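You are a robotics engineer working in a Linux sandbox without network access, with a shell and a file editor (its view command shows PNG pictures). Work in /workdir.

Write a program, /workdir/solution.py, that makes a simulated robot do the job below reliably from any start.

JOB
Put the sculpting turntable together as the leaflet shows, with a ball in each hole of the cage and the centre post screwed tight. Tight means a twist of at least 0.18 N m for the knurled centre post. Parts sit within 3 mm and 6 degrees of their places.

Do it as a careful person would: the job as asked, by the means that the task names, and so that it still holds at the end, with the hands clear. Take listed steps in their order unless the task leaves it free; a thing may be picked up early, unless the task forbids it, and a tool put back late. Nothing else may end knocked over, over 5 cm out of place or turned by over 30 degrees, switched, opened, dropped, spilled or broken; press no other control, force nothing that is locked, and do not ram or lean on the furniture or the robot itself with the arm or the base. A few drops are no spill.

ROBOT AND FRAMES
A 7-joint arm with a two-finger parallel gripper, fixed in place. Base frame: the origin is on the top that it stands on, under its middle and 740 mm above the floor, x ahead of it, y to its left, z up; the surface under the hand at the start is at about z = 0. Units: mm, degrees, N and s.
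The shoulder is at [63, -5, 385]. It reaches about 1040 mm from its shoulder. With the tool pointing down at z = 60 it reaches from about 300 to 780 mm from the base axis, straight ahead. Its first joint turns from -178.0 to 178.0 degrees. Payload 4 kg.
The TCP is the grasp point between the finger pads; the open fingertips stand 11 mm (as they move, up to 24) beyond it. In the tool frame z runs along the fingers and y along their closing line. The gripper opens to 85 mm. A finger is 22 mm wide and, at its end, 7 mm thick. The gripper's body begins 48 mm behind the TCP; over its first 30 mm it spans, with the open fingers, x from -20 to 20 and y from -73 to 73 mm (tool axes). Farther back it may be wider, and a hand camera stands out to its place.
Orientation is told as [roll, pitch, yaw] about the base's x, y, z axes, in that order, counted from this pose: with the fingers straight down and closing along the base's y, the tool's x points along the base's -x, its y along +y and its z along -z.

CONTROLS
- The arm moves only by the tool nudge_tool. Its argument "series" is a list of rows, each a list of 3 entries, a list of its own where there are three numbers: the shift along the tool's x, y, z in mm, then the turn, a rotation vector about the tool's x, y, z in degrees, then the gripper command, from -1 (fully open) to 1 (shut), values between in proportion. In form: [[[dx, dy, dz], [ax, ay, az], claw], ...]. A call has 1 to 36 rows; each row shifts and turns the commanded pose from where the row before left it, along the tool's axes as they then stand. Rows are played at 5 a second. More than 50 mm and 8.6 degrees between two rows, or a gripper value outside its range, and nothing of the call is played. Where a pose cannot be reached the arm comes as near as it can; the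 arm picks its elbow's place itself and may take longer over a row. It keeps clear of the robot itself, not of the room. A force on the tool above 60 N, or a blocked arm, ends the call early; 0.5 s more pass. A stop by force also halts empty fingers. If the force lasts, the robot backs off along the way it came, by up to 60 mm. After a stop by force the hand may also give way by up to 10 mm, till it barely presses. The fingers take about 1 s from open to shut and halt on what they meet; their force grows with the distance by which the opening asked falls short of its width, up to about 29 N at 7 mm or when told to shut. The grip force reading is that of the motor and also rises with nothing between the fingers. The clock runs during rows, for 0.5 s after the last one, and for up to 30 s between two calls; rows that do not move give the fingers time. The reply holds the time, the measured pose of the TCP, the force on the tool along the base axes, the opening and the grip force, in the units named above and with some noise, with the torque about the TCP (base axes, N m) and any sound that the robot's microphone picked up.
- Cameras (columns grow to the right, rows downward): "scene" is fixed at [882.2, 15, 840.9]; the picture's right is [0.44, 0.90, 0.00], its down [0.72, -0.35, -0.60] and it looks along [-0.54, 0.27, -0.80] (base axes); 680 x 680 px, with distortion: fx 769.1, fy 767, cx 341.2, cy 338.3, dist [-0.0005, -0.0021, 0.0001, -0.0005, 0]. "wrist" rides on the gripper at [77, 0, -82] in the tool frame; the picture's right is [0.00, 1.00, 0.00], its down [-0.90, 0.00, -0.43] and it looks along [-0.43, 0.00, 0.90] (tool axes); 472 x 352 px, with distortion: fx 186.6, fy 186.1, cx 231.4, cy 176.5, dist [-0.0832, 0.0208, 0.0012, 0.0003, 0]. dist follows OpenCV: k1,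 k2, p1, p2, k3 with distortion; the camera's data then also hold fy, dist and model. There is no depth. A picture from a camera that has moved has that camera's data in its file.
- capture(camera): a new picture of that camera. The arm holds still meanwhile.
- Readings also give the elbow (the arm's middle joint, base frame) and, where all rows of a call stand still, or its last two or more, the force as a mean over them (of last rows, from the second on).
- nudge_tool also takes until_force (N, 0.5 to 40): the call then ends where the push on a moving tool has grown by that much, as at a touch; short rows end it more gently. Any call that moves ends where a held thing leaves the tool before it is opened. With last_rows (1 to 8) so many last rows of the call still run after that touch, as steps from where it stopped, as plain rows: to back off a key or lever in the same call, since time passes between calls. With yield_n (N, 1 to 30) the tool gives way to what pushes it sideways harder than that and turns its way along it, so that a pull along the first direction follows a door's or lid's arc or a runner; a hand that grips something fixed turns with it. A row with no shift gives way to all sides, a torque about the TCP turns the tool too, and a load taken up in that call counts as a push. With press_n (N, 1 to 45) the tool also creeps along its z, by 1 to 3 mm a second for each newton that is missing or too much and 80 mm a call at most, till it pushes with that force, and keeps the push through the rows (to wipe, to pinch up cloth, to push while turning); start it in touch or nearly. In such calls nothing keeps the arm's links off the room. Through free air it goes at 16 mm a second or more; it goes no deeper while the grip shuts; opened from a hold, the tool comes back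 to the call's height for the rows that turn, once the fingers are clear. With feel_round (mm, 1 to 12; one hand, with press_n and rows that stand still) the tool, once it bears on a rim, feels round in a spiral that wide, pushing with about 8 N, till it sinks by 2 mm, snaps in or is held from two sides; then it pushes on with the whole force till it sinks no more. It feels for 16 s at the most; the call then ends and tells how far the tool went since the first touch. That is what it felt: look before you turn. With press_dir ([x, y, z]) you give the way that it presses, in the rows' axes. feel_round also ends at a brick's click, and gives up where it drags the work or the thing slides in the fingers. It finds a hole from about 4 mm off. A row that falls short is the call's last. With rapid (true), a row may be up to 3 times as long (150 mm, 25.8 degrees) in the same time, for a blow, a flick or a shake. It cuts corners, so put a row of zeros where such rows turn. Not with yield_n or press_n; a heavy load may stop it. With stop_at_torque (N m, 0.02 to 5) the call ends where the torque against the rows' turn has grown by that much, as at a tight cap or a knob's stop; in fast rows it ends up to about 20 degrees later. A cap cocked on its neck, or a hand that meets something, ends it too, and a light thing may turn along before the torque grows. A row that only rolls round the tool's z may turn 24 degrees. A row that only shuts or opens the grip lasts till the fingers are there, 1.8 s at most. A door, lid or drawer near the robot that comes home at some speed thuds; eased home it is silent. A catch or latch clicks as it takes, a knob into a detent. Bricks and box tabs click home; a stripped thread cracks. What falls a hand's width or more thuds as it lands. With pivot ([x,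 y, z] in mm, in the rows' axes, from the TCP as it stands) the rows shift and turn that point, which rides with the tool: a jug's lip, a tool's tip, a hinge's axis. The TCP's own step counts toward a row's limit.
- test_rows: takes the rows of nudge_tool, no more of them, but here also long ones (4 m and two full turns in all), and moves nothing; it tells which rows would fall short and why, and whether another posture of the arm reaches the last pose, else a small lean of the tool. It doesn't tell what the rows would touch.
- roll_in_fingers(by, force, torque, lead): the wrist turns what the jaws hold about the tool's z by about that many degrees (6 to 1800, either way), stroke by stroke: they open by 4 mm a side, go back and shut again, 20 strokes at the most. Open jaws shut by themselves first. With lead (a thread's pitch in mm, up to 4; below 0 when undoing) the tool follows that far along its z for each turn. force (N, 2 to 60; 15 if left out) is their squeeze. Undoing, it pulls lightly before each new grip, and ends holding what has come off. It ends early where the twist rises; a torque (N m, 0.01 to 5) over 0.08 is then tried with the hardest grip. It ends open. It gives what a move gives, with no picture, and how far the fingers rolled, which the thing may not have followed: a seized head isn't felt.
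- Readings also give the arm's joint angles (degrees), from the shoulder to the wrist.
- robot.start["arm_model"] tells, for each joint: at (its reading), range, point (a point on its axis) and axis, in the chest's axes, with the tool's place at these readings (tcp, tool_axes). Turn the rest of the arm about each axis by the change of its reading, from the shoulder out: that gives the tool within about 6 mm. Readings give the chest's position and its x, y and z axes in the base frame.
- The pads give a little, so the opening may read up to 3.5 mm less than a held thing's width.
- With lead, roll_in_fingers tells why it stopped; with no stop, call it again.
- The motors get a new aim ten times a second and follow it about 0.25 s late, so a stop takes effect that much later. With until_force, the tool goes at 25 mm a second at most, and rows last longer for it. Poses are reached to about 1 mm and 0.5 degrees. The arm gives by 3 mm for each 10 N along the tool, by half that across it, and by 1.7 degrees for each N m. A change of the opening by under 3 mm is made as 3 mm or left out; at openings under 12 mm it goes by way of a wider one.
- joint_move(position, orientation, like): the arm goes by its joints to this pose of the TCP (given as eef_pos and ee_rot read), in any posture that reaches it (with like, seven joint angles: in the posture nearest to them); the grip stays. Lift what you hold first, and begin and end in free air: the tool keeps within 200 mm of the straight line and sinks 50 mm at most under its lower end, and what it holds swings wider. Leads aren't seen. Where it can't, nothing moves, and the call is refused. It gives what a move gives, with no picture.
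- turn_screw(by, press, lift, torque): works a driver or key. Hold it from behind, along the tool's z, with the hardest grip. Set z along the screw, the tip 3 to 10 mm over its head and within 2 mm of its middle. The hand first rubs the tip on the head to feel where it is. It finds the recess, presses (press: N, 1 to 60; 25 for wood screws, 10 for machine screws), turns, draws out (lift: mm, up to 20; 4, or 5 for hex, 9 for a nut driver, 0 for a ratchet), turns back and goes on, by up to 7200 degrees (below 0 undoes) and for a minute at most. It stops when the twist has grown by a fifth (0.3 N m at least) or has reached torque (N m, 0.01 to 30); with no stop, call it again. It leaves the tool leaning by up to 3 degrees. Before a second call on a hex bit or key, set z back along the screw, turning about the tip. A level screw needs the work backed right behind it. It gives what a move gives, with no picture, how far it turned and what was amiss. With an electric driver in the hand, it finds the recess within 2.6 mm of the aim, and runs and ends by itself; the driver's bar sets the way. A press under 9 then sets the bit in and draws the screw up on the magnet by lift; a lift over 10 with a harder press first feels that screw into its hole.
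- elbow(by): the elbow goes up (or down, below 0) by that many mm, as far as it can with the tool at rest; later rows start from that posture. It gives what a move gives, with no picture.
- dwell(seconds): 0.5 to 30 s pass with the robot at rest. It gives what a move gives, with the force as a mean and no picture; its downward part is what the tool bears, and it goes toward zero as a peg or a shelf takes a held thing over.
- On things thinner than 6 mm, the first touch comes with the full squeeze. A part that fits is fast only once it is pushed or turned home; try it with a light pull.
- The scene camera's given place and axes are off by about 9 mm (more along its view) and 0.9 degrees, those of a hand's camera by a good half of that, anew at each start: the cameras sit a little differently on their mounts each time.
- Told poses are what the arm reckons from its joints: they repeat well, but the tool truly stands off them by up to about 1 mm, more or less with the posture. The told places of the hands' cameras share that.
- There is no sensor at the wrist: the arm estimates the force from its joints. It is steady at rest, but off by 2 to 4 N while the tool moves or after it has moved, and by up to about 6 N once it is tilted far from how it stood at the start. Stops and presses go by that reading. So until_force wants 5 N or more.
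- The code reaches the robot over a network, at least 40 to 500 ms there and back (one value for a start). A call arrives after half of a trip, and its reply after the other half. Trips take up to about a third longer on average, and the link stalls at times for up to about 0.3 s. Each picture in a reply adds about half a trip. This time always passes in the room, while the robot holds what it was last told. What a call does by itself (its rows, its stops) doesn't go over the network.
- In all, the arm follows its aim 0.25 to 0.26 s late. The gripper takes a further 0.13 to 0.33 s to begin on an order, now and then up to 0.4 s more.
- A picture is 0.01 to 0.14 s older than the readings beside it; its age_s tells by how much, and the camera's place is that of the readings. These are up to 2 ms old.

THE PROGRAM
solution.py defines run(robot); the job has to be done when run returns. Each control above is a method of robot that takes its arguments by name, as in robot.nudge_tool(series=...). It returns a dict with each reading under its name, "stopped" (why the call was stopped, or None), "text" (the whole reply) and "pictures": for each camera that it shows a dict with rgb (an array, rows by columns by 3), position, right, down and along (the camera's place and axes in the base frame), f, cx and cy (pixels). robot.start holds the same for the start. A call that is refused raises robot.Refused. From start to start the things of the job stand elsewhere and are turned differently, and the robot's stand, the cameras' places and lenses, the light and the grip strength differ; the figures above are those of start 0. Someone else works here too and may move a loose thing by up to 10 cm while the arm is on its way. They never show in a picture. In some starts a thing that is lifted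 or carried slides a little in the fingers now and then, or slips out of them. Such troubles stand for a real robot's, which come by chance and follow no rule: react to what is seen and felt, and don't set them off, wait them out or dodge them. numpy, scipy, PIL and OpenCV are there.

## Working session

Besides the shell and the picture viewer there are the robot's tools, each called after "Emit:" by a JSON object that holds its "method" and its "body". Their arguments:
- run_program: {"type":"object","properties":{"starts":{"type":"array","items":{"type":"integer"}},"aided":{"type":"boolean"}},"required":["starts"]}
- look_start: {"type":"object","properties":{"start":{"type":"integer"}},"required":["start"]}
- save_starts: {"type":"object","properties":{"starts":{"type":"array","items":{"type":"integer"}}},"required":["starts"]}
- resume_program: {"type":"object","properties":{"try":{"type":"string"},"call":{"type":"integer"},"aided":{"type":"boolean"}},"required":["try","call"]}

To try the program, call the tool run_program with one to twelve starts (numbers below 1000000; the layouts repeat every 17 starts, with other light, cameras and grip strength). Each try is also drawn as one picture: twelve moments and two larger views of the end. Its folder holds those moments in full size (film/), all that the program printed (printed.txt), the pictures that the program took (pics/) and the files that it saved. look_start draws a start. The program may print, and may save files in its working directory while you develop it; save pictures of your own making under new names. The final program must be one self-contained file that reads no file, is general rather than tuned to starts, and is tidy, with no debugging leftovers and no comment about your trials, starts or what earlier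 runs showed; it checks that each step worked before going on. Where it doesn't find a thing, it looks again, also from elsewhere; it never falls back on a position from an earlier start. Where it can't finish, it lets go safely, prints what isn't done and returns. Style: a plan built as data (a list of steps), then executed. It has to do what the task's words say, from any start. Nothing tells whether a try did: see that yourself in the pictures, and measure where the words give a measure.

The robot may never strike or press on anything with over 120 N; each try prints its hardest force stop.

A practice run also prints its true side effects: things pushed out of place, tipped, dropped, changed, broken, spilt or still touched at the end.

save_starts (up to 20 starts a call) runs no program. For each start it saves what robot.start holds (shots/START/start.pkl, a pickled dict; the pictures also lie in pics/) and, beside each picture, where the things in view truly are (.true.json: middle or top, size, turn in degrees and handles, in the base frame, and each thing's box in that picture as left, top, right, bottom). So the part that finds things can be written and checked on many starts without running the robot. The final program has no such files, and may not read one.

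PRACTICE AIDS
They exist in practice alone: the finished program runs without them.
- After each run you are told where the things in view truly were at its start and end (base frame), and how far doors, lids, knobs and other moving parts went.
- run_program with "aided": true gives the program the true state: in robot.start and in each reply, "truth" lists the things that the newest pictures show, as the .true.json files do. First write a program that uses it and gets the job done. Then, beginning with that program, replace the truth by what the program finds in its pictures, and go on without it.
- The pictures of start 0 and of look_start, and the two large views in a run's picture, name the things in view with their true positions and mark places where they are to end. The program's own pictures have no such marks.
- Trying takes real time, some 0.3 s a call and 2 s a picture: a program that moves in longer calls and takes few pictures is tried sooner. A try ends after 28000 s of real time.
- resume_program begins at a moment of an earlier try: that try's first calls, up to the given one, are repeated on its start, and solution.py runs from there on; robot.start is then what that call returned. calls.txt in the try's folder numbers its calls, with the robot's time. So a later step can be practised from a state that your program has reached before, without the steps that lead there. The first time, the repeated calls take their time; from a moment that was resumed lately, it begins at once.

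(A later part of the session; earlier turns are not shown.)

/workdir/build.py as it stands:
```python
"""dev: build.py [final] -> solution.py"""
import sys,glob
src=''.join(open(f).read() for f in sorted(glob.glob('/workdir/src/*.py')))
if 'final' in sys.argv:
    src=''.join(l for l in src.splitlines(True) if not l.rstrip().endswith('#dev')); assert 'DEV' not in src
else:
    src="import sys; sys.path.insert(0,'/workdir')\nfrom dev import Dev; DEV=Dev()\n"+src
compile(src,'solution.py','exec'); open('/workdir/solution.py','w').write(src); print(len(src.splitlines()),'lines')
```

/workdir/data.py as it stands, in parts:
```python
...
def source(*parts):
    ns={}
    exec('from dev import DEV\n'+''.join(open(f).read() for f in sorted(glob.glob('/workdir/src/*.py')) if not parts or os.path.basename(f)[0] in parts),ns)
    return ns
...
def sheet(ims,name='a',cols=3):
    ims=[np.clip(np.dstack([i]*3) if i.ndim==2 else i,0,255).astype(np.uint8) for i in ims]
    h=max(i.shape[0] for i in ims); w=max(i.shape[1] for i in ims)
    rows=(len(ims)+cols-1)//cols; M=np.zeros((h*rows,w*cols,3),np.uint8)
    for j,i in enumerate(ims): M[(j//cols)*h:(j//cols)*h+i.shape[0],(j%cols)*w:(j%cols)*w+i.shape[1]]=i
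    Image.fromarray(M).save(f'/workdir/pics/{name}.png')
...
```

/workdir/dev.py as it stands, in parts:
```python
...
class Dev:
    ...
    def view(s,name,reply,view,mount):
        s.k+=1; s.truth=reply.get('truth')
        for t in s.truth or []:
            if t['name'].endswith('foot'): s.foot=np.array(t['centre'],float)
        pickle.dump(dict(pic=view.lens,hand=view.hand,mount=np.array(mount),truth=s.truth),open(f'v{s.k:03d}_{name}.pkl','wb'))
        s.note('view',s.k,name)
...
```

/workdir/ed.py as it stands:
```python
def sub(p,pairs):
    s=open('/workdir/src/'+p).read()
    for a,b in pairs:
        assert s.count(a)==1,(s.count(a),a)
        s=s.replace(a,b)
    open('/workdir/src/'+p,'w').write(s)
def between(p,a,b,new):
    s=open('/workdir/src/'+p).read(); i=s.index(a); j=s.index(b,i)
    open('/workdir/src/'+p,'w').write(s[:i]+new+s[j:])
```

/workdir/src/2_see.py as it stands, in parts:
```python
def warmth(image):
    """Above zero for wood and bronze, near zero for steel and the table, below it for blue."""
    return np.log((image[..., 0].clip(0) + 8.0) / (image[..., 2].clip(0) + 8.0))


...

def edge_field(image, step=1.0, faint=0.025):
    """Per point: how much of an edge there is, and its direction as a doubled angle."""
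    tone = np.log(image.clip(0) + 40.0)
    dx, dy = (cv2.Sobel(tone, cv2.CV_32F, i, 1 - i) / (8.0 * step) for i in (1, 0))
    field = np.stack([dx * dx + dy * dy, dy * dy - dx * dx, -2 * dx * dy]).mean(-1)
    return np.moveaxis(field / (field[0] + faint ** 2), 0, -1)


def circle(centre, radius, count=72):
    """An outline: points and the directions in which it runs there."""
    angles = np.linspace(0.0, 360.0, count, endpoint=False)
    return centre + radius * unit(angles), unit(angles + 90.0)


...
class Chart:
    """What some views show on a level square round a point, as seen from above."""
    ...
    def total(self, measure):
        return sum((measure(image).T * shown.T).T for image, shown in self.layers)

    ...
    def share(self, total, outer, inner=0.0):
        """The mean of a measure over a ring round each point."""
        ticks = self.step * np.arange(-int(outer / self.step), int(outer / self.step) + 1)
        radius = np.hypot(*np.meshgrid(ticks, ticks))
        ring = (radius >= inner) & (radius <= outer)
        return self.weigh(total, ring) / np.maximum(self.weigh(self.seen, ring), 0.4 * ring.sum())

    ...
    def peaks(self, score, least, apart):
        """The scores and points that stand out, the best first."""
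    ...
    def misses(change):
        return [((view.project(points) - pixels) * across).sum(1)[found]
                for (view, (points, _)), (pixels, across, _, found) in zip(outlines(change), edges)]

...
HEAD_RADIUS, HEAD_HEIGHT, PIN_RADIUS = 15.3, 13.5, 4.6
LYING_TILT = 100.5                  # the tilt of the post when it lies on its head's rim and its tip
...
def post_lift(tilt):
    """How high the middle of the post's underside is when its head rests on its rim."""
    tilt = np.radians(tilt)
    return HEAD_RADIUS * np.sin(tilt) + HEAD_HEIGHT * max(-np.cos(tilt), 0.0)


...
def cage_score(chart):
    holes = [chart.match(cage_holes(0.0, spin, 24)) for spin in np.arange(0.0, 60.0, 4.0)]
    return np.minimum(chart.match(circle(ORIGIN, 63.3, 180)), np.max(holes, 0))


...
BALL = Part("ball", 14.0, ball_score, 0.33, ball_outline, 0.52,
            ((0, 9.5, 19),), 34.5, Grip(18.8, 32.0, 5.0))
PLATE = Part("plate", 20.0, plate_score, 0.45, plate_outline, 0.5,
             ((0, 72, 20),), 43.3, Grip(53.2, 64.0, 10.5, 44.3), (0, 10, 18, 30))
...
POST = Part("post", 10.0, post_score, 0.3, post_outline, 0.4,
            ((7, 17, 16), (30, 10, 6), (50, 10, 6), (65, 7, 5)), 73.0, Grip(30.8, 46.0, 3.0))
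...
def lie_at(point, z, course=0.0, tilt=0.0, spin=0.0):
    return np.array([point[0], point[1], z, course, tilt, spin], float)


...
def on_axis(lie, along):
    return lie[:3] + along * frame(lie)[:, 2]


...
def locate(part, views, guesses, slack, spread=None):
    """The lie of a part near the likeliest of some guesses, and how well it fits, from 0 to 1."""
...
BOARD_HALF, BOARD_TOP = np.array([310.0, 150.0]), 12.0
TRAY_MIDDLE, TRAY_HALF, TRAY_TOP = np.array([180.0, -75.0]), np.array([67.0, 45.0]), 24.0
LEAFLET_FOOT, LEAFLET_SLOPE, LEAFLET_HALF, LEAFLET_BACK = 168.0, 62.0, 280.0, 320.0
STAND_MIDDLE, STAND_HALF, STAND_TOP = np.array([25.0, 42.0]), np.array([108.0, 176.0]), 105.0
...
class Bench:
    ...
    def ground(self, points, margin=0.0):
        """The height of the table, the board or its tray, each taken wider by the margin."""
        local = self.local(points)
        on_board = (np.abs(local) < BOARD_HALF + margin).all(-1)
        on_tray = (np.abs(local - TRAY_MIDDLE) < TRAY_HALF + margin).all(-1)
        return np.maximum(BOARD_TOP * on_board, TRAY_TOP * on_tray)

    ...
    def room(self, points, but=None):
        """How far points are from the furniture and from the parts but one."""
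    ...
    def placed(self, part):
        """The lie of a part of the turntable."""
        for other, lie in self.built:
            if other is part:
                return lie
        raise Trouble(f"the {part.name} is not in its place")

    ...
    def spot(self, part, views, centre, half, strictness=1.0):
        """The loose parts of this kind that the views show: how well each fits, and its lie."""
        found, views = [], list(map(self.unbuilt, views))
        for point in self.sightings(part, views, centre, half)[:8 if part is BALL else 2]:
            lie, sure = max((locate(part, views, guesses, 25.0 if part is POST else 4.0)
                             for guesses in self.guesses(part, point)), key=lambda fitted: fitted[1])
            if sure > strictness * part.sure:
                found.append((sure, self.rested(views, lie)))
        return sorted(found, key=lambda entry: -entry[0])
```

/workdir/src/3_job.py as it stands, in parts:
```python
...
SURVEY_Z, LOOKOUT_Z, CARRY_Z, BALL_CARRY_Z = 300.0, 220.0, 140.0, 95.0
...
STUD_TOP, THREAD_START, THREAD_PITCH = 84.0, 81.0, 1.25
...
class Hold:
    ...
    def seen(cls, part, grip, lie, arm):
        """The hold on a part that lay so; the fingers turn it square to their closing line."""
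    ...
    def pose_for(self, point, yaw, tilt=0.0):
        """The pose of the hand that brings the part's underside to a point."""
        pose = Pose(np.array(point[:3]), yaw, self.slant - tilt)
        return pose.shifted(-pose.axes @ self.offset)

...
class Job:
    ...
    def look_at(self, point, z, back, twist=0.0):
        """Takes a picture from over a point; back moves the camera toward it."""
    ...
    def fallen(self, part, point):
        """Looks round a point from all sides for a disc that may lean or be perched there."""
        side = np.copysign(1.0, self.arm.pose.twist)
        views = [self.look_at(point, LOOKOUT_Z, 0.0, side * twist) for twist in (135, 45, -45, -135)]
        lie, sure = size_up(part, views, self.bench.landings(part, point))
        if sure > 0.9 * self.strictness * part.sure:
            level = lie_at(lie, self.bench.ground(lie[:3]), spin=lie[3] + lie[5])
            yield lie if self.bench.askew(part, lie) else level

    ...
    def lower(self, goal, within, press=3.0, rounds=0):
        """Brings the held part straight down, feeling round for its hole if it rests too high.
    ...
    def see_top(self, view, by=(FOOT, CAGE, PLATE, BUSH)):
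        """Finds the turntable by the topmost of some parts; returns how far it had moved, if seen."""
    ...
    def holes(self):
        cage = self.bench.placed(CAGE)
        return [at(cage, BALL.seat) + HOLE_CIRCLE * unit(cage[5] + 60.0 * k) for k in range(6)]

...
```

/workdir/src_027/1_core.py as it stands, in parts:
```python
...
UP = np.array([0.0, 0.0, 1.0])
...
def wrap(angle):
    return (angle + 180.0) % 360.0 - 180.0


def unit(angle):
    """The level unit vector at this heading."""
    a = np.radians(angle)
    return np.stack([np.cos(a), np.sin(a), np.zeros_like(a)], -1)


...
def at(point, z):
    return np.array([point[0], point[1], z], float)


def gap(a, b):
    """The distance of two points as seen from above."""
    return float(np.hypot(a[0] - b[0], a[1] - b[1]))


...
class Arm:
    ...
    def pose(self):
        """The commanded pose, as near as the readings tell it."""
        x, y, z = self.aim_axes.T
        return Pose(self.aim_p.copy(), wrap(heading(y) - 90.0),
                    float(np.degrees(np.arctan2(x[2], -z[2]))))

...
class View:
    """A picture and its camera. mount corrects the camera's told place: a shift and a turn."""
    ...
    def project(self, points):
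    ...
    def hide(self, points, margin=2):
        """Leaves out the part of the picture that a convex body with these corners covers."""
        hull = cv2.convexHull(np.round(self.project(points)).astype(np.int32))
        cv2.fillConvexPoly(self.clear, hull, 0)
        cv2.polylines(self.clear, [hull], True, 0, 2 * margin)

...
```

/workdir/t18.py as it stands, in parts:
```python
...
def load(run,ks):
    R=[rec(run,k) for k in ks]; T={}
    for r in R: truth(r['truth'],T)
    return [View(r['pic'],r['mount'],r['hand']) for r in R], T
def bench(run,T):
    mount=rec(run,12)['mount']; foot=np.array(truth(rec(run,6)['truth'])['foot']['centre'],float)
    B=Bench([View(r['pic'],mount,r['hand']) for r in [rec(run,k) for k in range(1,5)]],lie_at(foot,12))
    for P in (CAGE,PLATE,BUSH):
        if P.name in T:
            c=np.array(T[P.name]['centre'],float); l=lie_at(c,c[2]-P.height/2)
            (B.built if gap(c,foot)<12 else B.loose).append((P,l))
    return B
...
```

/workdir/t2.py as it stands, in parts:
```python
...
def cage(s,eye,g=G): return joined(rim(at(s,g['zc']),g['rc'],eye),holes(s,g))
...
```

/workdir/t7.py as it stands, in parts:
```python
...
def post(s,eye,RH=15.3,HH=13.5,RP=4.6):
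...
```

```bash
cd /workdir; python3 build.py final; which pyflakes flake8 pycodestyle pylint black; awk 'length>100 && !/#dev$/ {print FILENAME":"FNR": "$0}' src/*.py | cut -c5-; python3 - <<'E'
import ast,re,collections
s=open('/workdir/solution.py').read(); t=ast.parse(s)
names=set()
for n in ast.walk(t):
    if isinstance(n,(ast.FunctionDef,ast.ClassDef)): names.add(n.name)
    if isinstance(n,ast.Name) and isinstance(n.ctx,ast.Store): names.add(n.id)
    if isinstance(n,ast.Attribute) and isinstance(n.ctx,ast.Store): names.add(n.attr)
    if isinstance(n,ast.alias): names.add(n.asname or n.name)
print([n for n in names if len(re.findall(r'\b'+n+r'\b',s))<2])
E
```

```text
1746 lines
1_core.py:335:         pad = [(11, half, tip), (11, half + 8, tip), (11, half, tip - 38), (11, half + 16, tip - 38)]
2_see.py:110:     offset = offsets[inner + 2] + 0.125 * (before - after) / np.minimum(before - 2 * peak + after, -1e-6)
2_see.py:139:         change = least_squares(lambda c: np.concatenate(misses(c) + [0.5 * c]), change, bounds=(-1, 1),
2_see.py:154: LYING_TILT = 100.5                  # the tilt of the post when it lies on its head's rim and its tip
2_see.py:195:     radius = np.interp(along, (HEAD_HEIGHT, 14.0, 60.0, 70.0), (HEAD_RADIUS, PIN_RADIUS, PIN_RADIUS, 2.5))[:, None]
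2_see.py:198:     pieces = [(np.outer(along, UP) + radius * (sign * side + out * radius / far), np.outer(~hidden, UP))
2_see.py:215:     """How much fine detail there is round a point: a ball is full of reflections, a hole is smooth."""
2_see.py:226:     blue = chart.share(chart.total(lambda image: np.clip((-warmth(image) - 0.1) / 0.15, 0, 1)), 72, 58)
2_see.py:416:         trials = seeds[:, None] + scale * steps * chance.normal(size=size) * (chance.random(size) < 0.6)
2_see.py:499:         tops = [(np.linalg.norm(points[:, :2] - lie[:2], axis=1) < part.radius) * (lie[2] + part.face)
2_see.py:530:         return np.minimum(self.room(points, but), points[:, 2] - self.ground(points, 4.0)) - spheres[:, 3]
2_see.py:567:         """Whether the plate has shifted on the balls; till the bush is in, only the stud stops it."""
2_see.py:611:         """A view with the plate left out, if that is in place: its rings look much like the post."""
2_see.py:616:                 view.hide(np.vstack([circle(on_axis(lie, z), PLATE.radius)[0] for z in (0, PLATE.face)]), 1)
2_see.py:622:         levels = {BALL: (-2.5 + TRAY_TOP, BOARD_TOP, 0.0), POST: (BOARD_TOP,)}.get(part, (BOARD_TOP, 0.0))
2_see.py:628:                 free &= (self.ground(points, 6.0) >= level) & (self.ground(points, -6.0) <= level + 3.0)
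2_see.py:660:                              for guesses in self.guesses(part, point)), key=lambda fitted: fitted[1])
3_job.py:100:         if gap(here.p, goal.p) < 15.0 and abs(wrap(here.yaw - goal.yaw)) + abs(here.lean - goal.lean) < 15.0:
3_job.py:161:         """The pictures of the start, then more from high up, further and further round the robot."""
3_job.py:171:         """Pictures of the foot from four sides, high up and then low down; returns them and its lie."""
3_job.py:187:             found = [entry for view in views for entry in self.bench.spot(part, [view], view.origin, 260.0)]
3_job.py:190:                 if all(gap(lie, other) > 25.0 for other in kept) and (part is not BALL or lie[2] > BOARD_TOP):
3_job.py:246:             yield from [lie for _, lie in self.bench.spot(part, [view], view.origin, 300.0, self.strictness)]
3_job.py:253:         views = [self.look_at(point, LOOKOUT_Z, 0.0, side * twist) for twist in (135, 45, -45, -135)]
3_job.py:335:         """Brings the open fingers over a part; returns its lie, the grip and the pose to take it in."""
3_job.py:418:         """Lays the held part on a free place; the post across the arm, so that it is easy to take."""
3_job.py:429:                 to_head = post_lift(LYING_TILT) * UP + np.sign(tilt) * 35.0 * unit(yaw + hold.swivel)
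3_job.py:440:         """Finds the turntable by the topmost of some parts; returns how far it had moved, if seen."""
3_job.py:454:         """With a part in the hand: looks at the turntable till it holds still; returns the hand's yaw."""
3_job.py:457:             if self.see_top(self.look_at(self.bench.axis, CARRY_Z, back + further, twist + aside)) < 4.0:
3_job.py:524:         """Whether so many balls are seen in the cage's holes. A surprise is looked at from more sides."""
3_job.py:538:         self.bench.built += [(BALL, lie_at(hole, BALL.seat)) for hole in np.array(self.holes())[full]]
3_job.py:593:         self.lower(hold.pose_for(at(self.bench.axis, THREAD_START), yaw), 1.5, 4.0, min(hold.misses, 1))
3_job.py:610:             guesses = [lie_at(bench.placed(PLATE), z) for z in np.linspace(POST.seat, THREAD_START, 3)]
3_job.py:619:         """Feels how high the post stands, on its head, and brings the open fingers round the head."""
[]which: no pyflakes in (/usr/local/sbin:/usr/local/bin:/usr/sbin:/usr/bin:/sbin:/bin)
which: no flake8 in (/usr/local/sbin:/usr/local/bin:/usr/sbin:/usr/bin:/sbin:/bin)
which: no pycodestyle in (/usr/local/sbin:/usr/local/bin:/usr/sbin:/usr/bin:/sbin:/bin)
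which: no pylint in (/usr/local/sbin:/usr/local/bin:/usr/sbin:/usr/bin:/sbin:/bin)
which: no black in (/usr/local/sbin:/usr/local/bin:/usr/sbin:/usr/bin:/sbin:/bin)
```

```bash
cd /workdir; python3 - <<'E'
from ed import *
sub('1_core.py',[
('''        pad = [(11, half, tip), (11, half + 8, tip), (11, half, tip - 38), (11, half + 16, tip - 38)]
        link = [(14, half - 2, tip - 38), (14, half + 32, tip - 34), (20, 0, -58), (20, 72, -70)]
''','''        root = tip - 38
        pad = [(11, half, tip), (11, half + 8, tip), (11, half, root), (11, half + 16, root)]
        link = [(14, half - 2, root), (14, half + 32, root + 4), (20, 0, -58), (20, 72, -70)]
'''),
])
sub('2_see.py',[
('''    offset = offsets[inner + 2] + 0.125 * (before - after) / np.minimum(before - 2 * peak + after, -1e-6)
''','''    bend = np.minimum(before - 2 * peak + after, -1e-6)
    offset = offsets[inner + 2] + 0.125 * (before - after) / bend
'''),
('''        change = least_squares(lambda c: np.concatenate(misses(c) + [0.5 * c]), change, bounds=(-1, 1),
                               loss="cauchy", f_scale=reach / 4.0, max_nfev=15).x
''','''        change = least_squares(lambda c: np.concatenate(misses(c) + [0.5 * c]), change,
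                               bounds=(-1, 1), loss="cauchy", f_scale=reach / 4.0, max_nfev=15).x
'''),
("# the tilt of the post when it lies on its head's rim and its tip","# the post's tilt when it lies on even ground"),
('''    radius = np.interp(along, (HEAD_HEIGHT, 14.0, 60.0, 70.0), (HEAD_RADIUS, PIN_RADIUS, PIN_RADIUS, 2.5))[:, None]
''','''    radius = np.interp(along, (HEAD_HEIGHT, 14.0, 60.0, 70.0),
                       (HEAD_RADIUS, PIN_RADIUS, PIN_RADIUS, 2.5))[:, None]
'''),
('''    pieces = [(np.outer(along, UP) + radius * (sign * side + out * radius / far), np.outer(~hidden, UP))
              for sign in (-1, 1)]
''','''    pieces = [(np.outer(along, UP) + radius * (sign * side + out * radius / far),
               np.outer(~hidden, UP)) for sign in (-1, 1)]
'''),
('"""How much fine detail there is round a point: a ball is full of reflections, a hole is smooth."""','"""How much fine detail there is round a point: a ball glitters, a hole is smooth."""'),
('''    blue = chart.share(chart.total(lambda image: np.clip((-warmth(image) - 0.1) / 0.15, 0, 1)), 72, 58)
''','''    blue = chart.share(chart.total(blueness), 72, 58)
'''),
('''def edge_field(''','''def blueness(image):
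    return np.clip((-warmth(image) - 0.1) / 0.15, 0, 1)


def edge_field('''),
('''        trials = seeds[:, None] + scale * steps * chance.normal(size=size) * (chance.random(size) < 0.6)
''','''        jolts = chance.normal(size=size) * (chance.random(size) < 0.6)
        trials = seeds[:, None] + scale * steps * jolts
'''),
('''        tops = [(np.linalg.norm(points[:, :2] - lie[:2], axis=1) < part.radius) * (lie[2] + part.face)
''','''        tops = [(np.hypot(*(points[:, :2] - lie[:2]).T) < part.radius) * (lie[2] + part.face)
'''),
('''        return np.minimum(self.room(points, but), points[:, 2] - self.ground(points, 4.0)) - spheres[:, 3]
''','''        heights = points[:, 2] - self.ground(points, 4.0)
        return np.minimum(self.room(points, but), heights) - spheres[:, 3]
'''),
('"""Whether the plate has shifted on the balls; till the bush is in, only the stud stops it."""','"""Whether the plate has shifted on the balls, as it can till the bush is in."""'),
('"""A view with the plate left out, if that is in place: its rings look much like the post."""','"""A view with the turntable\'s plate left out: its rings look much like the post."""'),
('''                view.hide(np.vstack([circle(on_axis(lie, z), PLATE.radius)[0] for z in (0, PLATE.face)]), 1)
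''','''                rims = [circle(on_axis(lie, z), PLATE.radius)[0] for z in (0.0, PLATE.face)]
                view.hide(np.vstack(rims), 1)
'''),
('''        levels = {BALL: (-2.5 + TRAY_TOP, BOARD_TOP, 0.0), POST: (BOARD_TOP,)}.get(part, (BOARD_TOP, 0.0))
        for level in levels:
''','''        levels = {BALL: (TRAY_HOLLOW, BOARD_TOP, 0.0), POST: (BOARD_TOP,)}
        for level in levels.get(part, (BOARD_TOP, 0.0)):
'''),
('''TRAY_MIDDLE, TRAY_HALF, TRAY_TOP = np.array([180.0, -75.0]), np.array([67.0, 45.0]), 24.0
''','''TRAY_MIDDLE, TRAY_HALF = np.array([180.0, -75.0]), np.array([67.0, 45.0])
TRAY_TOP, TRAY_HOLLOW = 24.0, 21.5
'''),
('''                free &= (self.ground(points, 6.0) >= level) & (self.ground(points, -6.0) <= level + 3.0)
''','''                free &= self.ground(points, 6.0) >= level
                free &= self.ground(points, -6.0) <= level + 3.0
'''),
('''            lie, sure = max((locate(part, views, guesses, 25.0 if part is POST else 4.0)
                             for guesses in self.guesses(part, point)), key=lambda fitted: fitted[1])
''','''            fits = [locate(part, views, guesses, 25.0 if part is POST else 4.0)
                    for guesses in self.guesses(part, point)]
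            lie, sure = max(fits, key=lambda fitted: fitted[1])
'''),
])
sub('3_job.py',[
('''        if gap(here.p, goal.p) < 15.0 and abs(wrap(here.yaw - goal.yaw)) + abs(here.lean - goal.lean) < 15.0:
''','''        angle = abs(wrap(here.yaw - goal.yaw)) + abs(here.lean - goal.lean)
        if gap(here.p, goal.p) < 15.0 and angle < 15.0:
'''),
('"""The pictures of the start, then more from high up, further and further round the robot."""','"""The first pictures, then more from high up, further and further round the robot."""'),
('"""Pictures of the foot from four sides, high up and then low down; returns them and its lie."""','"""Pictures of the foot from four sides, high up and then low down, and its lie."""'),
('''            found = [entry for view in views for entry in self.bench.spot(part, [view], view.origin, 260.0)]
''','''            found = [entry for view in views
                     for entry in self.bench.spot(part, [view], view.origin, 260.0)]
'''),
('''                if all(gap(lie, other) > 25.0 for other in kept) and (part is not BALL or lie[2] > BOARD_TOP):
''','''                new = all(gap(lie, other) > 25.0 for other in kept)
                if new and (part is not BALL or lie[2] > BOARD_TOP):
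'''),
('''            yield from [lie for _, lie in self.bench.spot(part, [view], view.origin, 300.0, self.strictness)]
''','''            for _, lie in self.bench.spot(part, [view], view.origin, 300.0, self.strictness):
                yield lie
'''),
('''        side = np.copysign(1.0, self.arm.pose.twist)
        views = [self.look_at(point, LOOKOUT_Z, 0.0, side * twist) for twist in (135, 45, -45, -135)]
''','''        twists = np.copysign(1.0, self.arm.pose.twist) * np.array([135, 45, -45, -135])
        views = [self.look_at(point, LOOKOUT_Z, 0.0, twist) for twist in twists]
'''),
('"""Brings the open fingers over a part; returns its lie, the grip and the pose to take it in."""','"""Brings the open fingers over a part; returns its lie, the grip and the pose for it."""'),
('"""Lays the held part on a free place; the post across the arm, so that it is easy to take."""','"""Lays the held part on a free place; the post across the arm, to be easy to take."""'),
('''                to_head = post_lift(LYING_TILT) * UP + np.sign(tilt) * 35.0 * unit(yaw + hold.swivel)
''','''                to_head = at(np.sign(tilt) * 35.0 * unit(yaw + hold.swivel), post_lift(LYING_TILT))
'''),
('"""Finds the turntable by the topmost of some parts; returns how far it had moved, if seen."""','"""Finds the turntable by the topmost of some parts; returns how far it has moved."""'),
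('"""With a part in the hand: looks at the turntable till it holds still; returns the hand\'s yaw."""','"""Looks past the held part till the turntable stands still; returns the hand\'s yaw."""'),
('''            if self.see_top(self.look_at(self.bench.axis, CARRY_Z, back + further, twist + aside)) < 4.0:
''','''            view = self.look_at(self.bench.axis, CARRY_Z, back + further, twist + aside)
            if self.see_top(view) < 4.0:
'''),
('"""Whether so many balls are seen in the cage\'s holes. A surprise is looked at from more sides."""','"""Whether so many balls are seen in the cage. A surprise is looked at from more sides."""'),
('''        self.bench.built += [(BALL, lie_at(hole, BALL.seat)) for hole in np.array(self.holes())[full]]
''','''        for hole in np.array(self.holes())[full]:
            self.bench.built.append((BALL, lie_at(hole, BALL.seat)))
'''),
('''        self.lower(hold.pose_for(at(self.bench.axis, THREAD_START), yaw), 1.5, 4.0, min(hold.misses, 1))
''','''        on_stud = hold.pose_for(at(self.bench.axis, THREAD_START), yaw)
        self.lower(on_stud, 1.5, press=4.0, rounds=min(hold.misses, 1))
'''),
('''            guesses = [lie_at(bench.placed(PLATE), z) for z in np.linspace(POST.seat, THREAD_START, 3)]
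''','''            heights = np.linspace(POST.seat, THREAD_START, 3)
            guesses = [lie_at(bench.placed(PLATE), z) for z in heights]
'''),
('"""Feels how high the post stands, on its head, and brings the open fingers round the head."""','"""Feels on the post\'s head how high it stands; ends with the open fingers round it."""'),
])
E
python3 build.py final; awk 'length>100' solution.py; cp -r src src_028; cp solution.py solution_028.py; grep -n "DEV\|dev\|open(" solution.py
```

```text
1767 lines
```

Emit:
{"method": "run_program", "body": {"starts": [102,103,104,105,106,107,108,109,110]}}

```text
start 102: the program ran to its end; ended at 708 s after 311 calls; force stops 0; side effects: none; picture: runs/028_start102/film.png
truly, at the start (base frame, mm): white ball cage middle [195.0, 273.0, 20.0], turned 0.0 degrees; steel ball middle [515.0, 218.0, 31.0], turned 0.0 degrees; steel ball middle [560.0, 218.0, 31.0], turned 0.0 degrees; steel ball middle [605.0, 218.0, 31.0], turned 0.0 degrees; steel ball middle [515.0, 268.0, 31.0], turned 0.0 degrees; steel ball middle [560.0, 268.0, 31.0], turned 0.0 degrees; steel ball middle [605.0, 268.0, 31.0], turned 0.0 degrees; aluminium turntable plate middle [569.0, 381.0, 22.0], turned -15.0 degrees; bronze bush middle [298.0, 437.0, 23.0], turned -4.0 degrees; knurled centre post middle [113.0, 447.0, 23.0], turned -20.0 degrees
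truly, at the end (base frame, mm): aluminium turntable plate middle [379.0, 317.0, 53.0], turned -10.0 degrees; bronze bush middle [379.0, 318.0, 62.0], turned -24.0 degrees; knurled centre post middle [379.0, 317.0, 108.0], turned -35.0 degrees; blue turntable foot middle [379.0, 317.0, 48.0], turned -2.0 degrees; turntable parts board middle [380.0, 318.0, 12.0], turned 0.0 degrees; turntable leaflet middle [380.0, 585.0, 133.0], turned 0.0 degrees
plate onto the balls: the part slipped out of the fingers
The post bore a twist of 0.35 N m.
The turntable is put together.

start 103: the program ran to its end; ended at 664 s after 304 calls; force stops 0; side effects: none; picture: runs/028_start103/film.png
truly, at the start (base frame, mm): white ball cage middle [245.0, 223.0, 20.0], turned 0.0 degrees; steel ball middle [565.0, 168.0, 31.0], turned 0.0 degrees; steel ball middle [610.0, 168.0, 31.0], turned 0.0 degrees; steel ball middle [655.0, 168.0, 31.0], turned 0.0 degrees; steel ball middle [565.0, 218.0, 31.0], turned 0.0 degrees; steel ball middle [610.0, 218.0, 31.0], turned 0.0 degrees; steel ball middle [655.0, 218.0, 31.0], turned 0.0 degrees; aluminium turntable plate middle [635.0, 333.0, 22.0], turned 0.0 degrees; bronze bush middle [290.0, 353.0, 23.0], turned 0.0 degrees; knurled centre post middle [172.0, 314.0, 23.0], turned -146.0 degrees; turntable leaflet middle [430.0, 535.0, 133.0], turned 0.0 degrees; blue turntable foot middle [430.0, 268.0, 48.0], turned 0.0 degrees; turntable parts board middle [430.0, 268.0, 12.0], turned 0.0 degrees
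truly, at the end (base frame, mm): aluminium turntable plate middle [431.0, 269.0, 53.0], turned 5.0 degrees; bronze bush middle [431.0, 268.0, 62.0], turned -22.0 degrees; knurled centre post middle [431.0, 268.0, 108.0], turned 8.0 degrees; blue turntable foot middle [431.0, 268.0, 48.0], turned 0.0 degrees; turntable parts board middle [430.0, 268.0, 12.0], turned 0.0 degrees; turntable leaflet middle [430.0, 535.0, 133.0], turned 0.0 degrees
The post bore a twist of 0.35 N m.
The turntable is put together.

start 104: the program ran to its end; ended at 678 s after 315 calls; force stops 0; side effects: none; picture: runs/028_start104/film.png
truly, at the start (base frame, mm): white ball cage middle [245.0, 223.0, 20.0], turned 0.0 degrees; steel ball middle [565.0, 168.0, 31.0], turned 0.0 degrees; steel ball middle [610.0, 168.0, 31.0], turned 0.0 degrees; steel ball middle [655.0, 168.0, 31.0], turned 0.0 degrees; steel ball middle [565.0, 218.0, 31.0], turned 0.0 degrees; steel ball middle [610.0, 218.0, 31.0], turned 0.0 degrees; steel ball middle [655.0, 218.0, 31.0], turned 0.0 degrees; aluminium turntable plate middle [635.0, 333.0, 22.0], turned 0.0 degrees; bronze bush middle [270.0, 378.0, 23.0], turned 72.0 degrees; knurled centre post middle [173.0, 371.0, 23.0], turned 119.0 degrees
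truly, at the end (base frame, mm): aluminium turntable plate middle [429.0, 268.0, 53.0], turned 5.0 degrees; bronze bush middle [429.0, 268.0, 62.0], turned 47.0 degrees; knurled centre post middle [430.0, 268.0, 108.0], turned 7.0 degrees; blue turntable foot middle [430.0, 268.0, 48.0], turned 0.0 degrees; turntable parts board middle [430.0, 268.0, 12.0], turned 0.0 degrees; turntable leaflet middle [430.0, 535.0, 133.0], turned 0.0 degrees
The post bore a twist of 0.33 N m.
The turntable is put together.

start 105: the program ran to its end; ended at 678 s after 296 calls; force stops 0; side effects: none; picture: runs/028_start105/film.png
truly, at the start (base frame, mm): white ball cage middle [245.0, 173.0, 20.0], turned 0.0 degrees; steel ball middle [565.0, 118.0, 31.0], turned 0.0 degrees; steel ball middle [610.0, 118.0, 31.0], turned 0.0 degrees; steel ball middle [655.0, 118.0, 31.0], turned 0.0 degrees; steel ball middle [565.0, 168.0, 31.0], turned 0.0 degrees; steel ball middle [610.0, 168.0, 31.0], turned 0.0 degrees; steel ball middle [655.0, 168.0, 31.0], turned 0.0 degrees; aluminium turntable plate middle [616.0, 284.0, 22.0], turned 163.0 degrees; bronze bush middle [396.0, 341.0, 23.0], turned 104.0 degrees; knurled centre post middle [129.0, 311.0, 17.0], turned 156.0 degrees; turntable leaflet middle [430.0, 485.0, 133.0], turned 0.0 degrees; blue turntable foot middle [430.0, 218.0, 48.0], turned 0.0 degrees; turntable parts board middle [430.0, 218.0, 12.0], turned 0.0 degrees
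truly, at the end (base frame, mm): aluminium turntable plate middle [429.0, 218.0, 53.0], turned 165.0 degrees; bronze bush middle [428.0, 219.0, 62.0], turned 68.0 degrees; knurled centre post middle [429.0, 218.0, 108.0], turned -43.0 degrees; blue turntable foot middle [429.0, 218.0, 48.0], turned -1.0 degrees; turntable parts board middle [430.0, 218.0, 12.0], turned 0.0 degrees; turntable leaflet middle [430.0, 485.0, 133.0], turned 0.0 degrees
The post bore a twist of 0.41 N m.
The turntable is put together.

start 106: the program ran to its end; ended at 700 s after 319 calls; force stops 0; side effects: none; picture: runs/028_start106/film.png
truly, at the start (base frame, mm): white ball cage middle [245.0, 273.0, 20.0], turned 0.0 degrees; steel ball middle [565.0, 218.0, 31.0], turned 0.0 degrees; steel ball middle [610.0, 218.0, 31.0], turned 0.0 degrees; steel ball middle [655.0, 218.0, 31.0], turned 0.0 degrees; steel ball middle [565.0, 268.0, 31.0], turned 0.0 degrees; steel ball middle [610.0, 268.0, 31.0], turned 0.0 degrees; steel ball middle [655.0, 268.0, 31.0], turned 0.0 degrees; aluminium turntable plate middle [635.0, 383.0, 22.0], turned 0.0 degrees; bronze bush middle [219.0, 435.0, 23.0], turned 122.0 degrees; knurled centre post middle [141.0, 453.0, 21.0], turned 92.0 degrees; blue turntable foot middle [430.0, 318.0, 48.0], turned 0.0 degrees; turntable parts board middle [430.0, 318.0, 12.0], turned 0.0 degrees
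truly, at the end (base frame, mm): aluminium turntable plate middle [428.0, 318.0, 53.0], turned 3.0 degrees; bronze bush middle [428.0, 317.0, 62.0], turned 89.0 degrees; knurled centre post middle [427.0, 317.0, 108.0], turned -57.0 degrees; blue turntable foot middle [427.0, 317.0, 48.0], turned -4.0 degrees; turntable parts board middle [430.0, 318.0, 12.0], turned 0.0 degrees; turntable leaflet middle [430.0, 585.0, 133.0], turned 0.0 degrees
The post bore a twist of 0.34 N m.
The turntable is put together.

start 107: the program ran to its end; ended at 703 s after 276 calls; force stops 0; side effects: none; picture: runs/028_start107/film.png
truly, at the start (base frame, mm): white ball cage middle [195.0, 273.0, 20.0], turned 0.0 degrees; steel ball middle [515.0, 218.0, 31.0], turned 0.0 degrees; steel ball middle [560.0, 218.0, 31.0], turned 0.0 degrees; steel ball middle [605.0, 218.0, 31.0], turned 0.0 degrees; steel ball middle [515.0, 268.0, 31.0], turned 0.0 degrees; steel ball middle [560.0, 268.0, 31.0], turned 0.0 degrees; steel ball middle [605.0, 268.0, 31.0], turned 0.0 degrees; aluminium turntable plate middle [585.0, 383.0, 22.0], turned 0.0 degrees; bronze bush middle [185.0, 423.0, 23.0], turned 9.0 degrees; knurled centre post middle [61.0, 450.0, 17.0], turned 139.0 degrees
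truly, at the end (base frame, mm): aluminium turntable plate middle [379.0, 318.0, 53.0], turned 10.0 degrees; bronze bush middle [379.0, 318.0, 62.0], turned -23.0 degrees; knurled centre post middle [379.0, 318.0, 108.0], turned 16.0 degrees; blue turntable foot middle [379.0, 318.0, 48.0], turned -1.0 degrees; turntable parts board middle [380.0, 318.0, 12.0], turned 0.0 degrees; turntable leaflet middle [380.0, 585.0, 133.0], turned 0.0 degrees
The post bore a twist of 0.32 N m.
The turntable is put together.

start 108: the program ran to its end; ended at 693 s after 301 calls; force stops 0; side effects: none; picture: runs/028_start108/film.png
truly, at the start (base frame, mm): white ball cage middle [248.0, 173.0, 20.0], turned 171.0 degrees; steel ball middle [565.0, 168.0, 31.0], turned 0.0 degrees; steel ball middle [610.0, 168.0, 31.0], turned 0.0 degrees; steel ball middle [655.0, 168.0, 31.0], turned 0.0 degrees; steel ball middle [565.0, 218.0, 31.0], turned 0.0 degrees; steel ball middle [610.0, 218.0, 31.0], turned 0.0 degrees; steel ball middle [655.0, 218.0, 31.0], turned 0.0 degrees; aluminium turntable plate middle [635.0, 333.0, 22.0], turned 0.0 degrees; bronze bush middle [304.0, 300.0, 23.0], turned -138.0 degrees; knurled centre post middle [86.0, 340.0, 11.0], turned 176.0 degrees; blue turntable foot middle [430.0, 268.0, 48.0], turned 0.0 degrees; turntable parts board middle [430.0, 268.0, 12.0], turned 0.0 degrees
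truly, at the end (base frame, mm): white ball cage middle [427.0, 269.0, 42.0], turned 160.0 degrees; aluminium turntable plate middle [427.0, 269.0, 53.0], turned 2.0 degrees; bronze bush middle [427.0, 269.0, 62.0], turned -135.0 degrees; knurled centre post middle [427.0, 269.0, 108.0], turned 46.0 degrees; blue turntable foot middle [427.0, 269.0, 48.0], turned -3.0 degrees; turntable parts board middle [430.0, 268.0, 12.0], turned 0.0 degrees; turntable leaflet middle [430.0, 535.0, 133.0], turned 0.0 degrees
The post bore a twist of 0.35 N m.
The turntable is put together.

start 109: the program ran to its end; ended at 691 s after 310 calls; force stops 0; side effects: none; picture: runs/028_start109/film.png
truly, at the start (base frame, mm): white ball cage middle [129.0, -242.0, 20.0], turned -98.0 degrees; steel ball middle [168.0, -565.0, 31.0], turned -90.0 degrees; steel ball middle [168.0, -610.0, 31.0], turned -90.0 degrees; steel ball middle [168.0, -655.0, 31.0], turned -90.0 degrees; steel ball middle [218.0, -565.0, 31.0], turned -90.0 degrees; steel ball middle [218.0, -610.0, 31.0], turned -90.0 degrees; steel ball middle [218.0, -655.0, 31.0], turned -90.0 degrees; aluminium turntable plate middle [333.0, -635.0, 22.0], turned -90.0 degrees; bronze bush middle [375.0, -266.0, 23.0], turned -139.0 degrees; knurled centre post middle [377.0, -124.0, 17.0], turned 82.0 degrees; turntable leaflet middle [535.0, -430.0, 133.0], turned -90.0 degrees; blue turntable foot middle [268.0, -430.0, 48.0], turned -90.0 degrees; turntable parts board middle [268.0, -430.0, 12.0], turned -90.0 degrees
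truly, at the end (base frame, mm): white ball cage middle [269.0, -429.0, 42.0], turned -88.0 degrees; aluminium turntable plate middle [268.0, -430.0, 53.0], turned -88.0 degrees; bronze bush middle [269.0, -430.0, 62.0], turned -164.0 degrees; knurled centre post middle [269.0, -430.0, 108.0], turned -95.0 degrees; blue turntable foot middle [269.0, -430.0, 48.0], turned -90.0 degrees; turntable parts board middle [268.0, -430.0, 12.0], turned -90.0 degrees; turntable leaflet middle [535.0, -430.0, 133.0], turned -90.0 degrees
The post bore a twist of 0.36 N m.
The turntable is put together.

start 110: the program ran to its end; ended at 681 s after 291 calls; force stops 0; side effects: none; picture: runs/028_start110/film.png
truly, at the start (base frame, mm): white ball cage middle [195.0, 223.0, 20.0], turned 0.0 degrees; steel ball middle [515.0, 168.0, 31.0], turned 0.0 degrees; steel ball middle [560.0, 168.0, 31.0], turned 0.0 degrees; steel ball middle [605.0, 168.0, 31.0], turned 0.0 degrees; steel ball middle [515.0, 218.0, 31.0], turned 0.0 degrees; steel ball middle [560.0, 218.0, 31.0], turned 0.0 degrees; steel ball middle [605.0, 218.0, 31.0], turned 0.0 degrees; aluminium turntable plate middle [585.0, 333.0, 22.0], turned 0.0 degrees; bronze bush middle [368.0, 384.0, 23.0], turned -154.0 degrees; knurled centre post middle [97.0, 345.0, 23.0], turned 45.0 degrees; blue turntable foot middle [380.0, 268.0, 48.0], turned 0.0 degrees; turntable parts board middle [380.0, 268.0, 12.0], turned 0.0 degrees
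truly, at the end (base frame, mm): aluminium turntable plate middle [380.0, 269.0, 53.0], turned 7.0 degrees; bronze bush middle [380.0, 269.0, 62.0], turned 175.0 degrees; knurled centre post middle [380.0, 268.0, 108.0], turned 9.0 degrees; blue turntable foot middle [380.0, 268.0, 48.0], turned 0.0 degrees; turntable parts board middle [380.0, 268.0, 12.0], turned 0.0 degrees; turntable leaflet middle [380.0, 535.0, 133.0], turned 0.0 degrees
The post bore a twist of 0.35 N m.
The turntable is put together.
```

```bash
cd /workdir; ls runs/028_start106 runs/028_start106/pics | head -14; head -c 900 runs/028_start106/calls.txt; grep -n "roll_in" runs/028_start106/calls.txt; grep -c capture runs/028_start1*/calls.txt
```

```text
runs/028_start106:
calls.txt
film
film.png
pics
printed.txt
solution.py

runs/028_start106/pics:
000_scene.json
000_scene.png
000_wrist.json
000_wrist.png
003_wrist.json
1 1.5 s nudge_tool
2 4.2 s nudge_tool
3 4.3 s capture
4 7.8 s nudge_tool
5 8.0 s capture
6 11.8 s nudge_tool
7 12.0 s capture
8 15.5 s nudge_tool
9 15.6 s capture
10 18.0 s nudge_tool
11 18.1 s capture
12 21.4 s nudge_tool
13 21.6 s capture
14 24.8 s nudge_tool
15 25.0 s capture
16 28.2 s nudge_tool
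17 28.4 s capture
18 29.8 s nudge_tool
19 33.2 s nudge_tool
20 33.3 s capture
21 36.9 s nudge_tool
22 37.0 s capture
23 39.1 s nudge_tool
24 39.2 s capture
25 55.4 s nudge_tool
26 57.4 s nudge_tool
27 58.8 s nudge_tool
28 58.9 s capture
29 61.5 s nudge_tool
30 63.4 s nudge_tool
31 65.3 s nudge_tool
32 66.5 s nudge_tool
33 68.6 s nudge_tool
34 68.7 s capture
35 70.1 s nudge_tool
36 71.0 s nudge_tool
37 75.5 s nudge_tool
38 78.3 s nudge_tool
39 79.6 s nudge_tool
40 81.5 s nudge_tool
41 82.3 s nudge_tool
42 83.1 s nudge_tool
43 83.3 s capture
44 85.1 s nudge_tool
45 87.5 s nudge_tool
46 88.7 s n273:273 531.1 s roll_in_fingers
274:274 596.3 s roll_in_fingers
275:275 637.2 s roll_in_fingers
runs/028_start102/calls.txt:55
runs/028_start103/calls.txt:50
runs/028_start104/calls.txt:50
runs/028_start105/calls.txt:50
runs/028_start106/calls.txt:50
runs/028_start107/calls.txt:47
runs/028_start108/calls.txt:50
runs/028_start109/calls.txt:50
runs/028_start110/calls.txt:47
```

View /workdir/runs/028_start108/film.png

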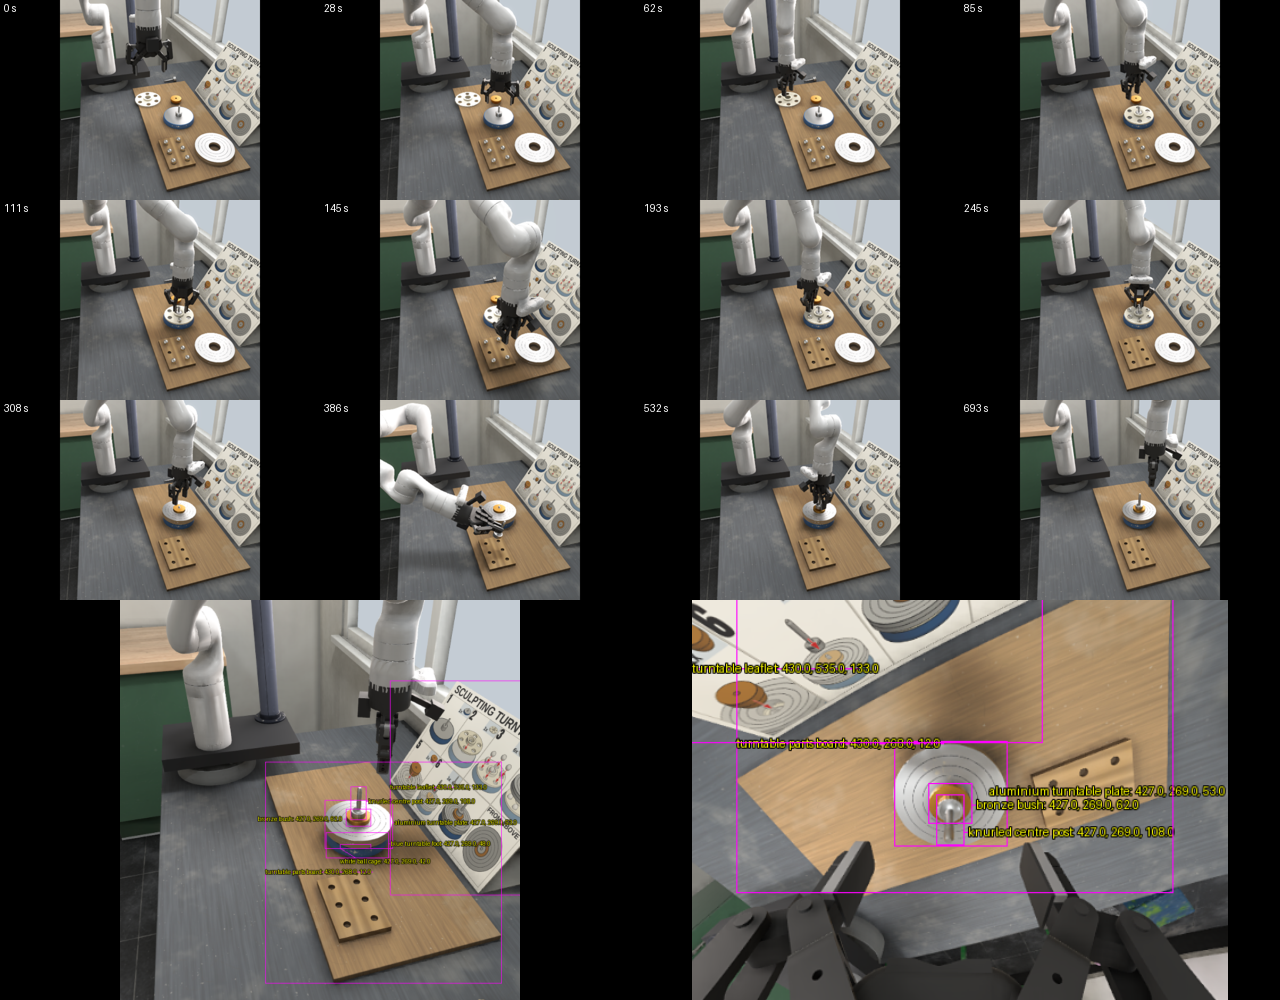

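```bash
cd /workdir; cat > balls.py <<'E'
import sys
from data import *
ns=source('1','2'); globals().update(ns); DEV.quiet=True
def work(d):
    # the last picture that shows the cage on the foot with no plate over it or in the hand
    fs=sorted(glob.glob(d+'/pics/*_wrist.png'))[25:60]; last=None
    for f in fs:
        j=json.load(open(f[:-3]+'json')); j['rgb']=np.array(Image.open(f).convert('RGB')); v=View(j)
        if abs(v.origin[2]-222)>6: continue
        c=Chart([v],at(v.origin,40.5),150.,1.5); p=c.peaks(cage_score(c),0.3,100.)
        if p: last=(f,v,p[0][1])
    f,v,p=last; u,w=v.project(p).astype(int)
    im=cv2.getRectSubPix(v.lens['rgb'],(170,170),(float(u),float(w))); im=cv2.resize(im,None,fx=1.6,fy=1.6,interpolation=cv2.INTER_CUBIC)
    cv2.putText(im,d.split('start')[-1]+':'+f[-13:-10],(3,16),0,0.55,(255,0,0),2); return im
from multiprocessing import Pool
sheet(Pool(2).map(work,sorted(sum([glob.glob(f'runs/{p}_start*') for p in sys.argv[1:]],[]))),'a',6)
E
python3 balls.py 028
```

```text
multiprocessing.pool.RemoteTraceback: 
"""
Traceback (most recent call last):
  File "/workdir/balls.py", line 12, in work
    f,v,p=last; u,w=v.project(p).astype(int)
    ^^^^^
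TypeError: cannot unpack non-iterable NoneType object
"""

The above exception was the direct cause of the following exception:

Traceback (most recent call last):
  File "/workdir/balls.py", line 16, in <module>
    sheet(Pool(2).map(work,sorted(sum([glob.glob(f'runs/{p}_start*') for p in sys.argv[1:]],[]))),'a',6)
          ~~~~~~~~~~~^^^^^^^^^^^^^^^^^^^^^^^^^^^^^^^^^^^^^^^^^^^^^^^^^^^^^^^^^^^^^^^^^^^^^^^^^^^^
TypeError: cannot unpack non-iterable NoneType object
```

View /workdir/pics/a.png

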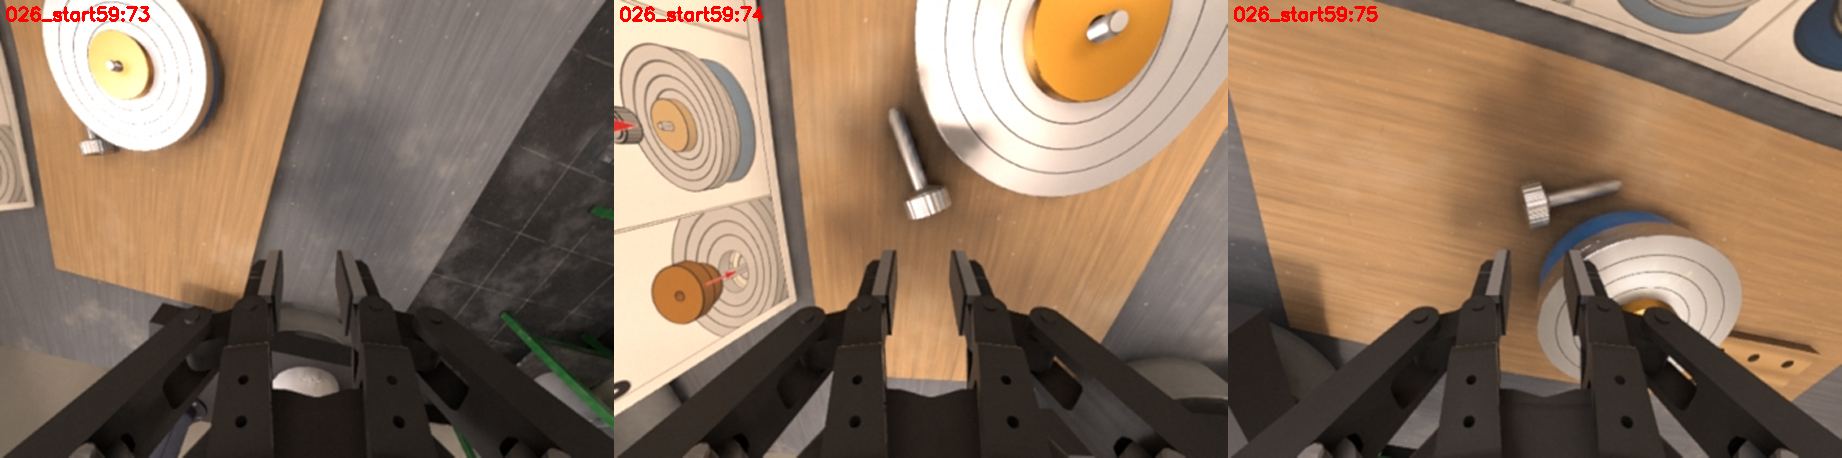

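```bash
cd /workdir; cat > balls.py <<'E'
import sys
from data import *
ims=[]
for d in sorted(sum([glob.glob(f'runs/{p}_start*') for p in sys.argv[1:]],[])):
    f=sorted(glob.glob(d+'/pics/*_wrist.png'))[32]
    im=np.ascontiguousarray(np.array(Image.open(f).convert('RGB'))[20:230,116:346]); im=cv2.resize(im,None,fx=1.3,fy=1.3,interpolation=cv2.INTER_CUBIC)
    cv2.putText(im,d.split('start')[-1]+':'+f[-13:-10],(3,16),0,0.55,(255,0,0),2); ims.append(im)
sheet(ims,'a',5)
E
python3 balls.py 028
```

```text
(no output)
```

View /workdir/pics/a.png

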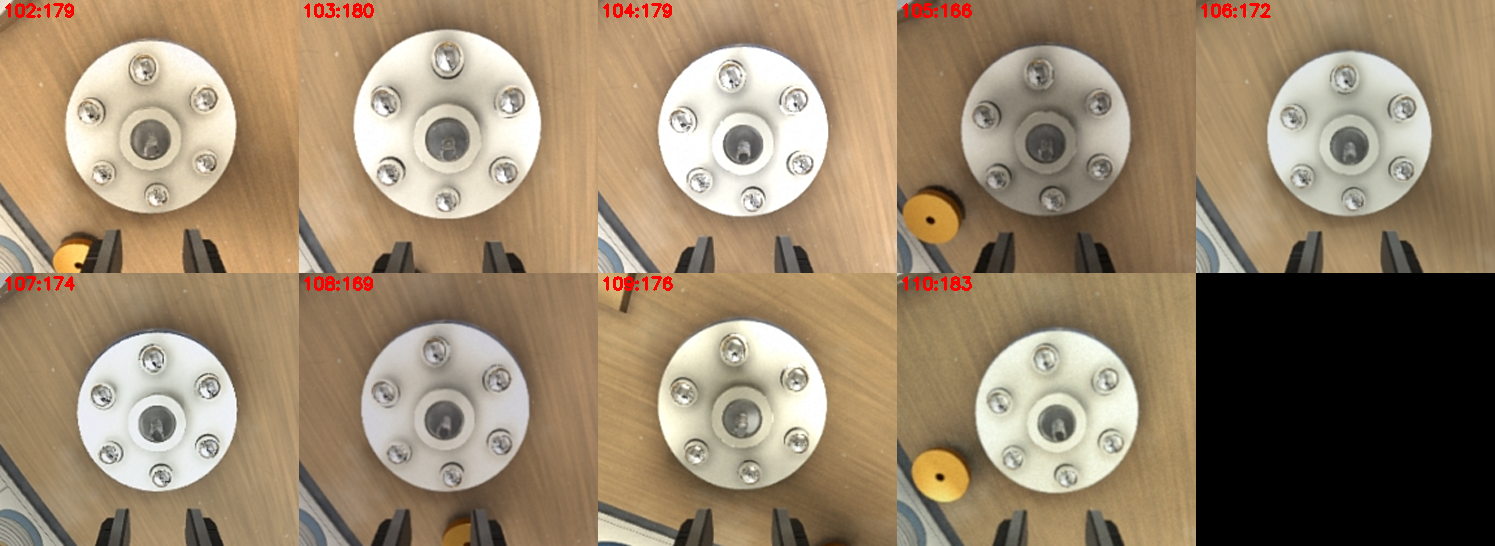

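```bash
cd /workdir
cmp solution.py solution_028.py
```

```text
(no output)
```

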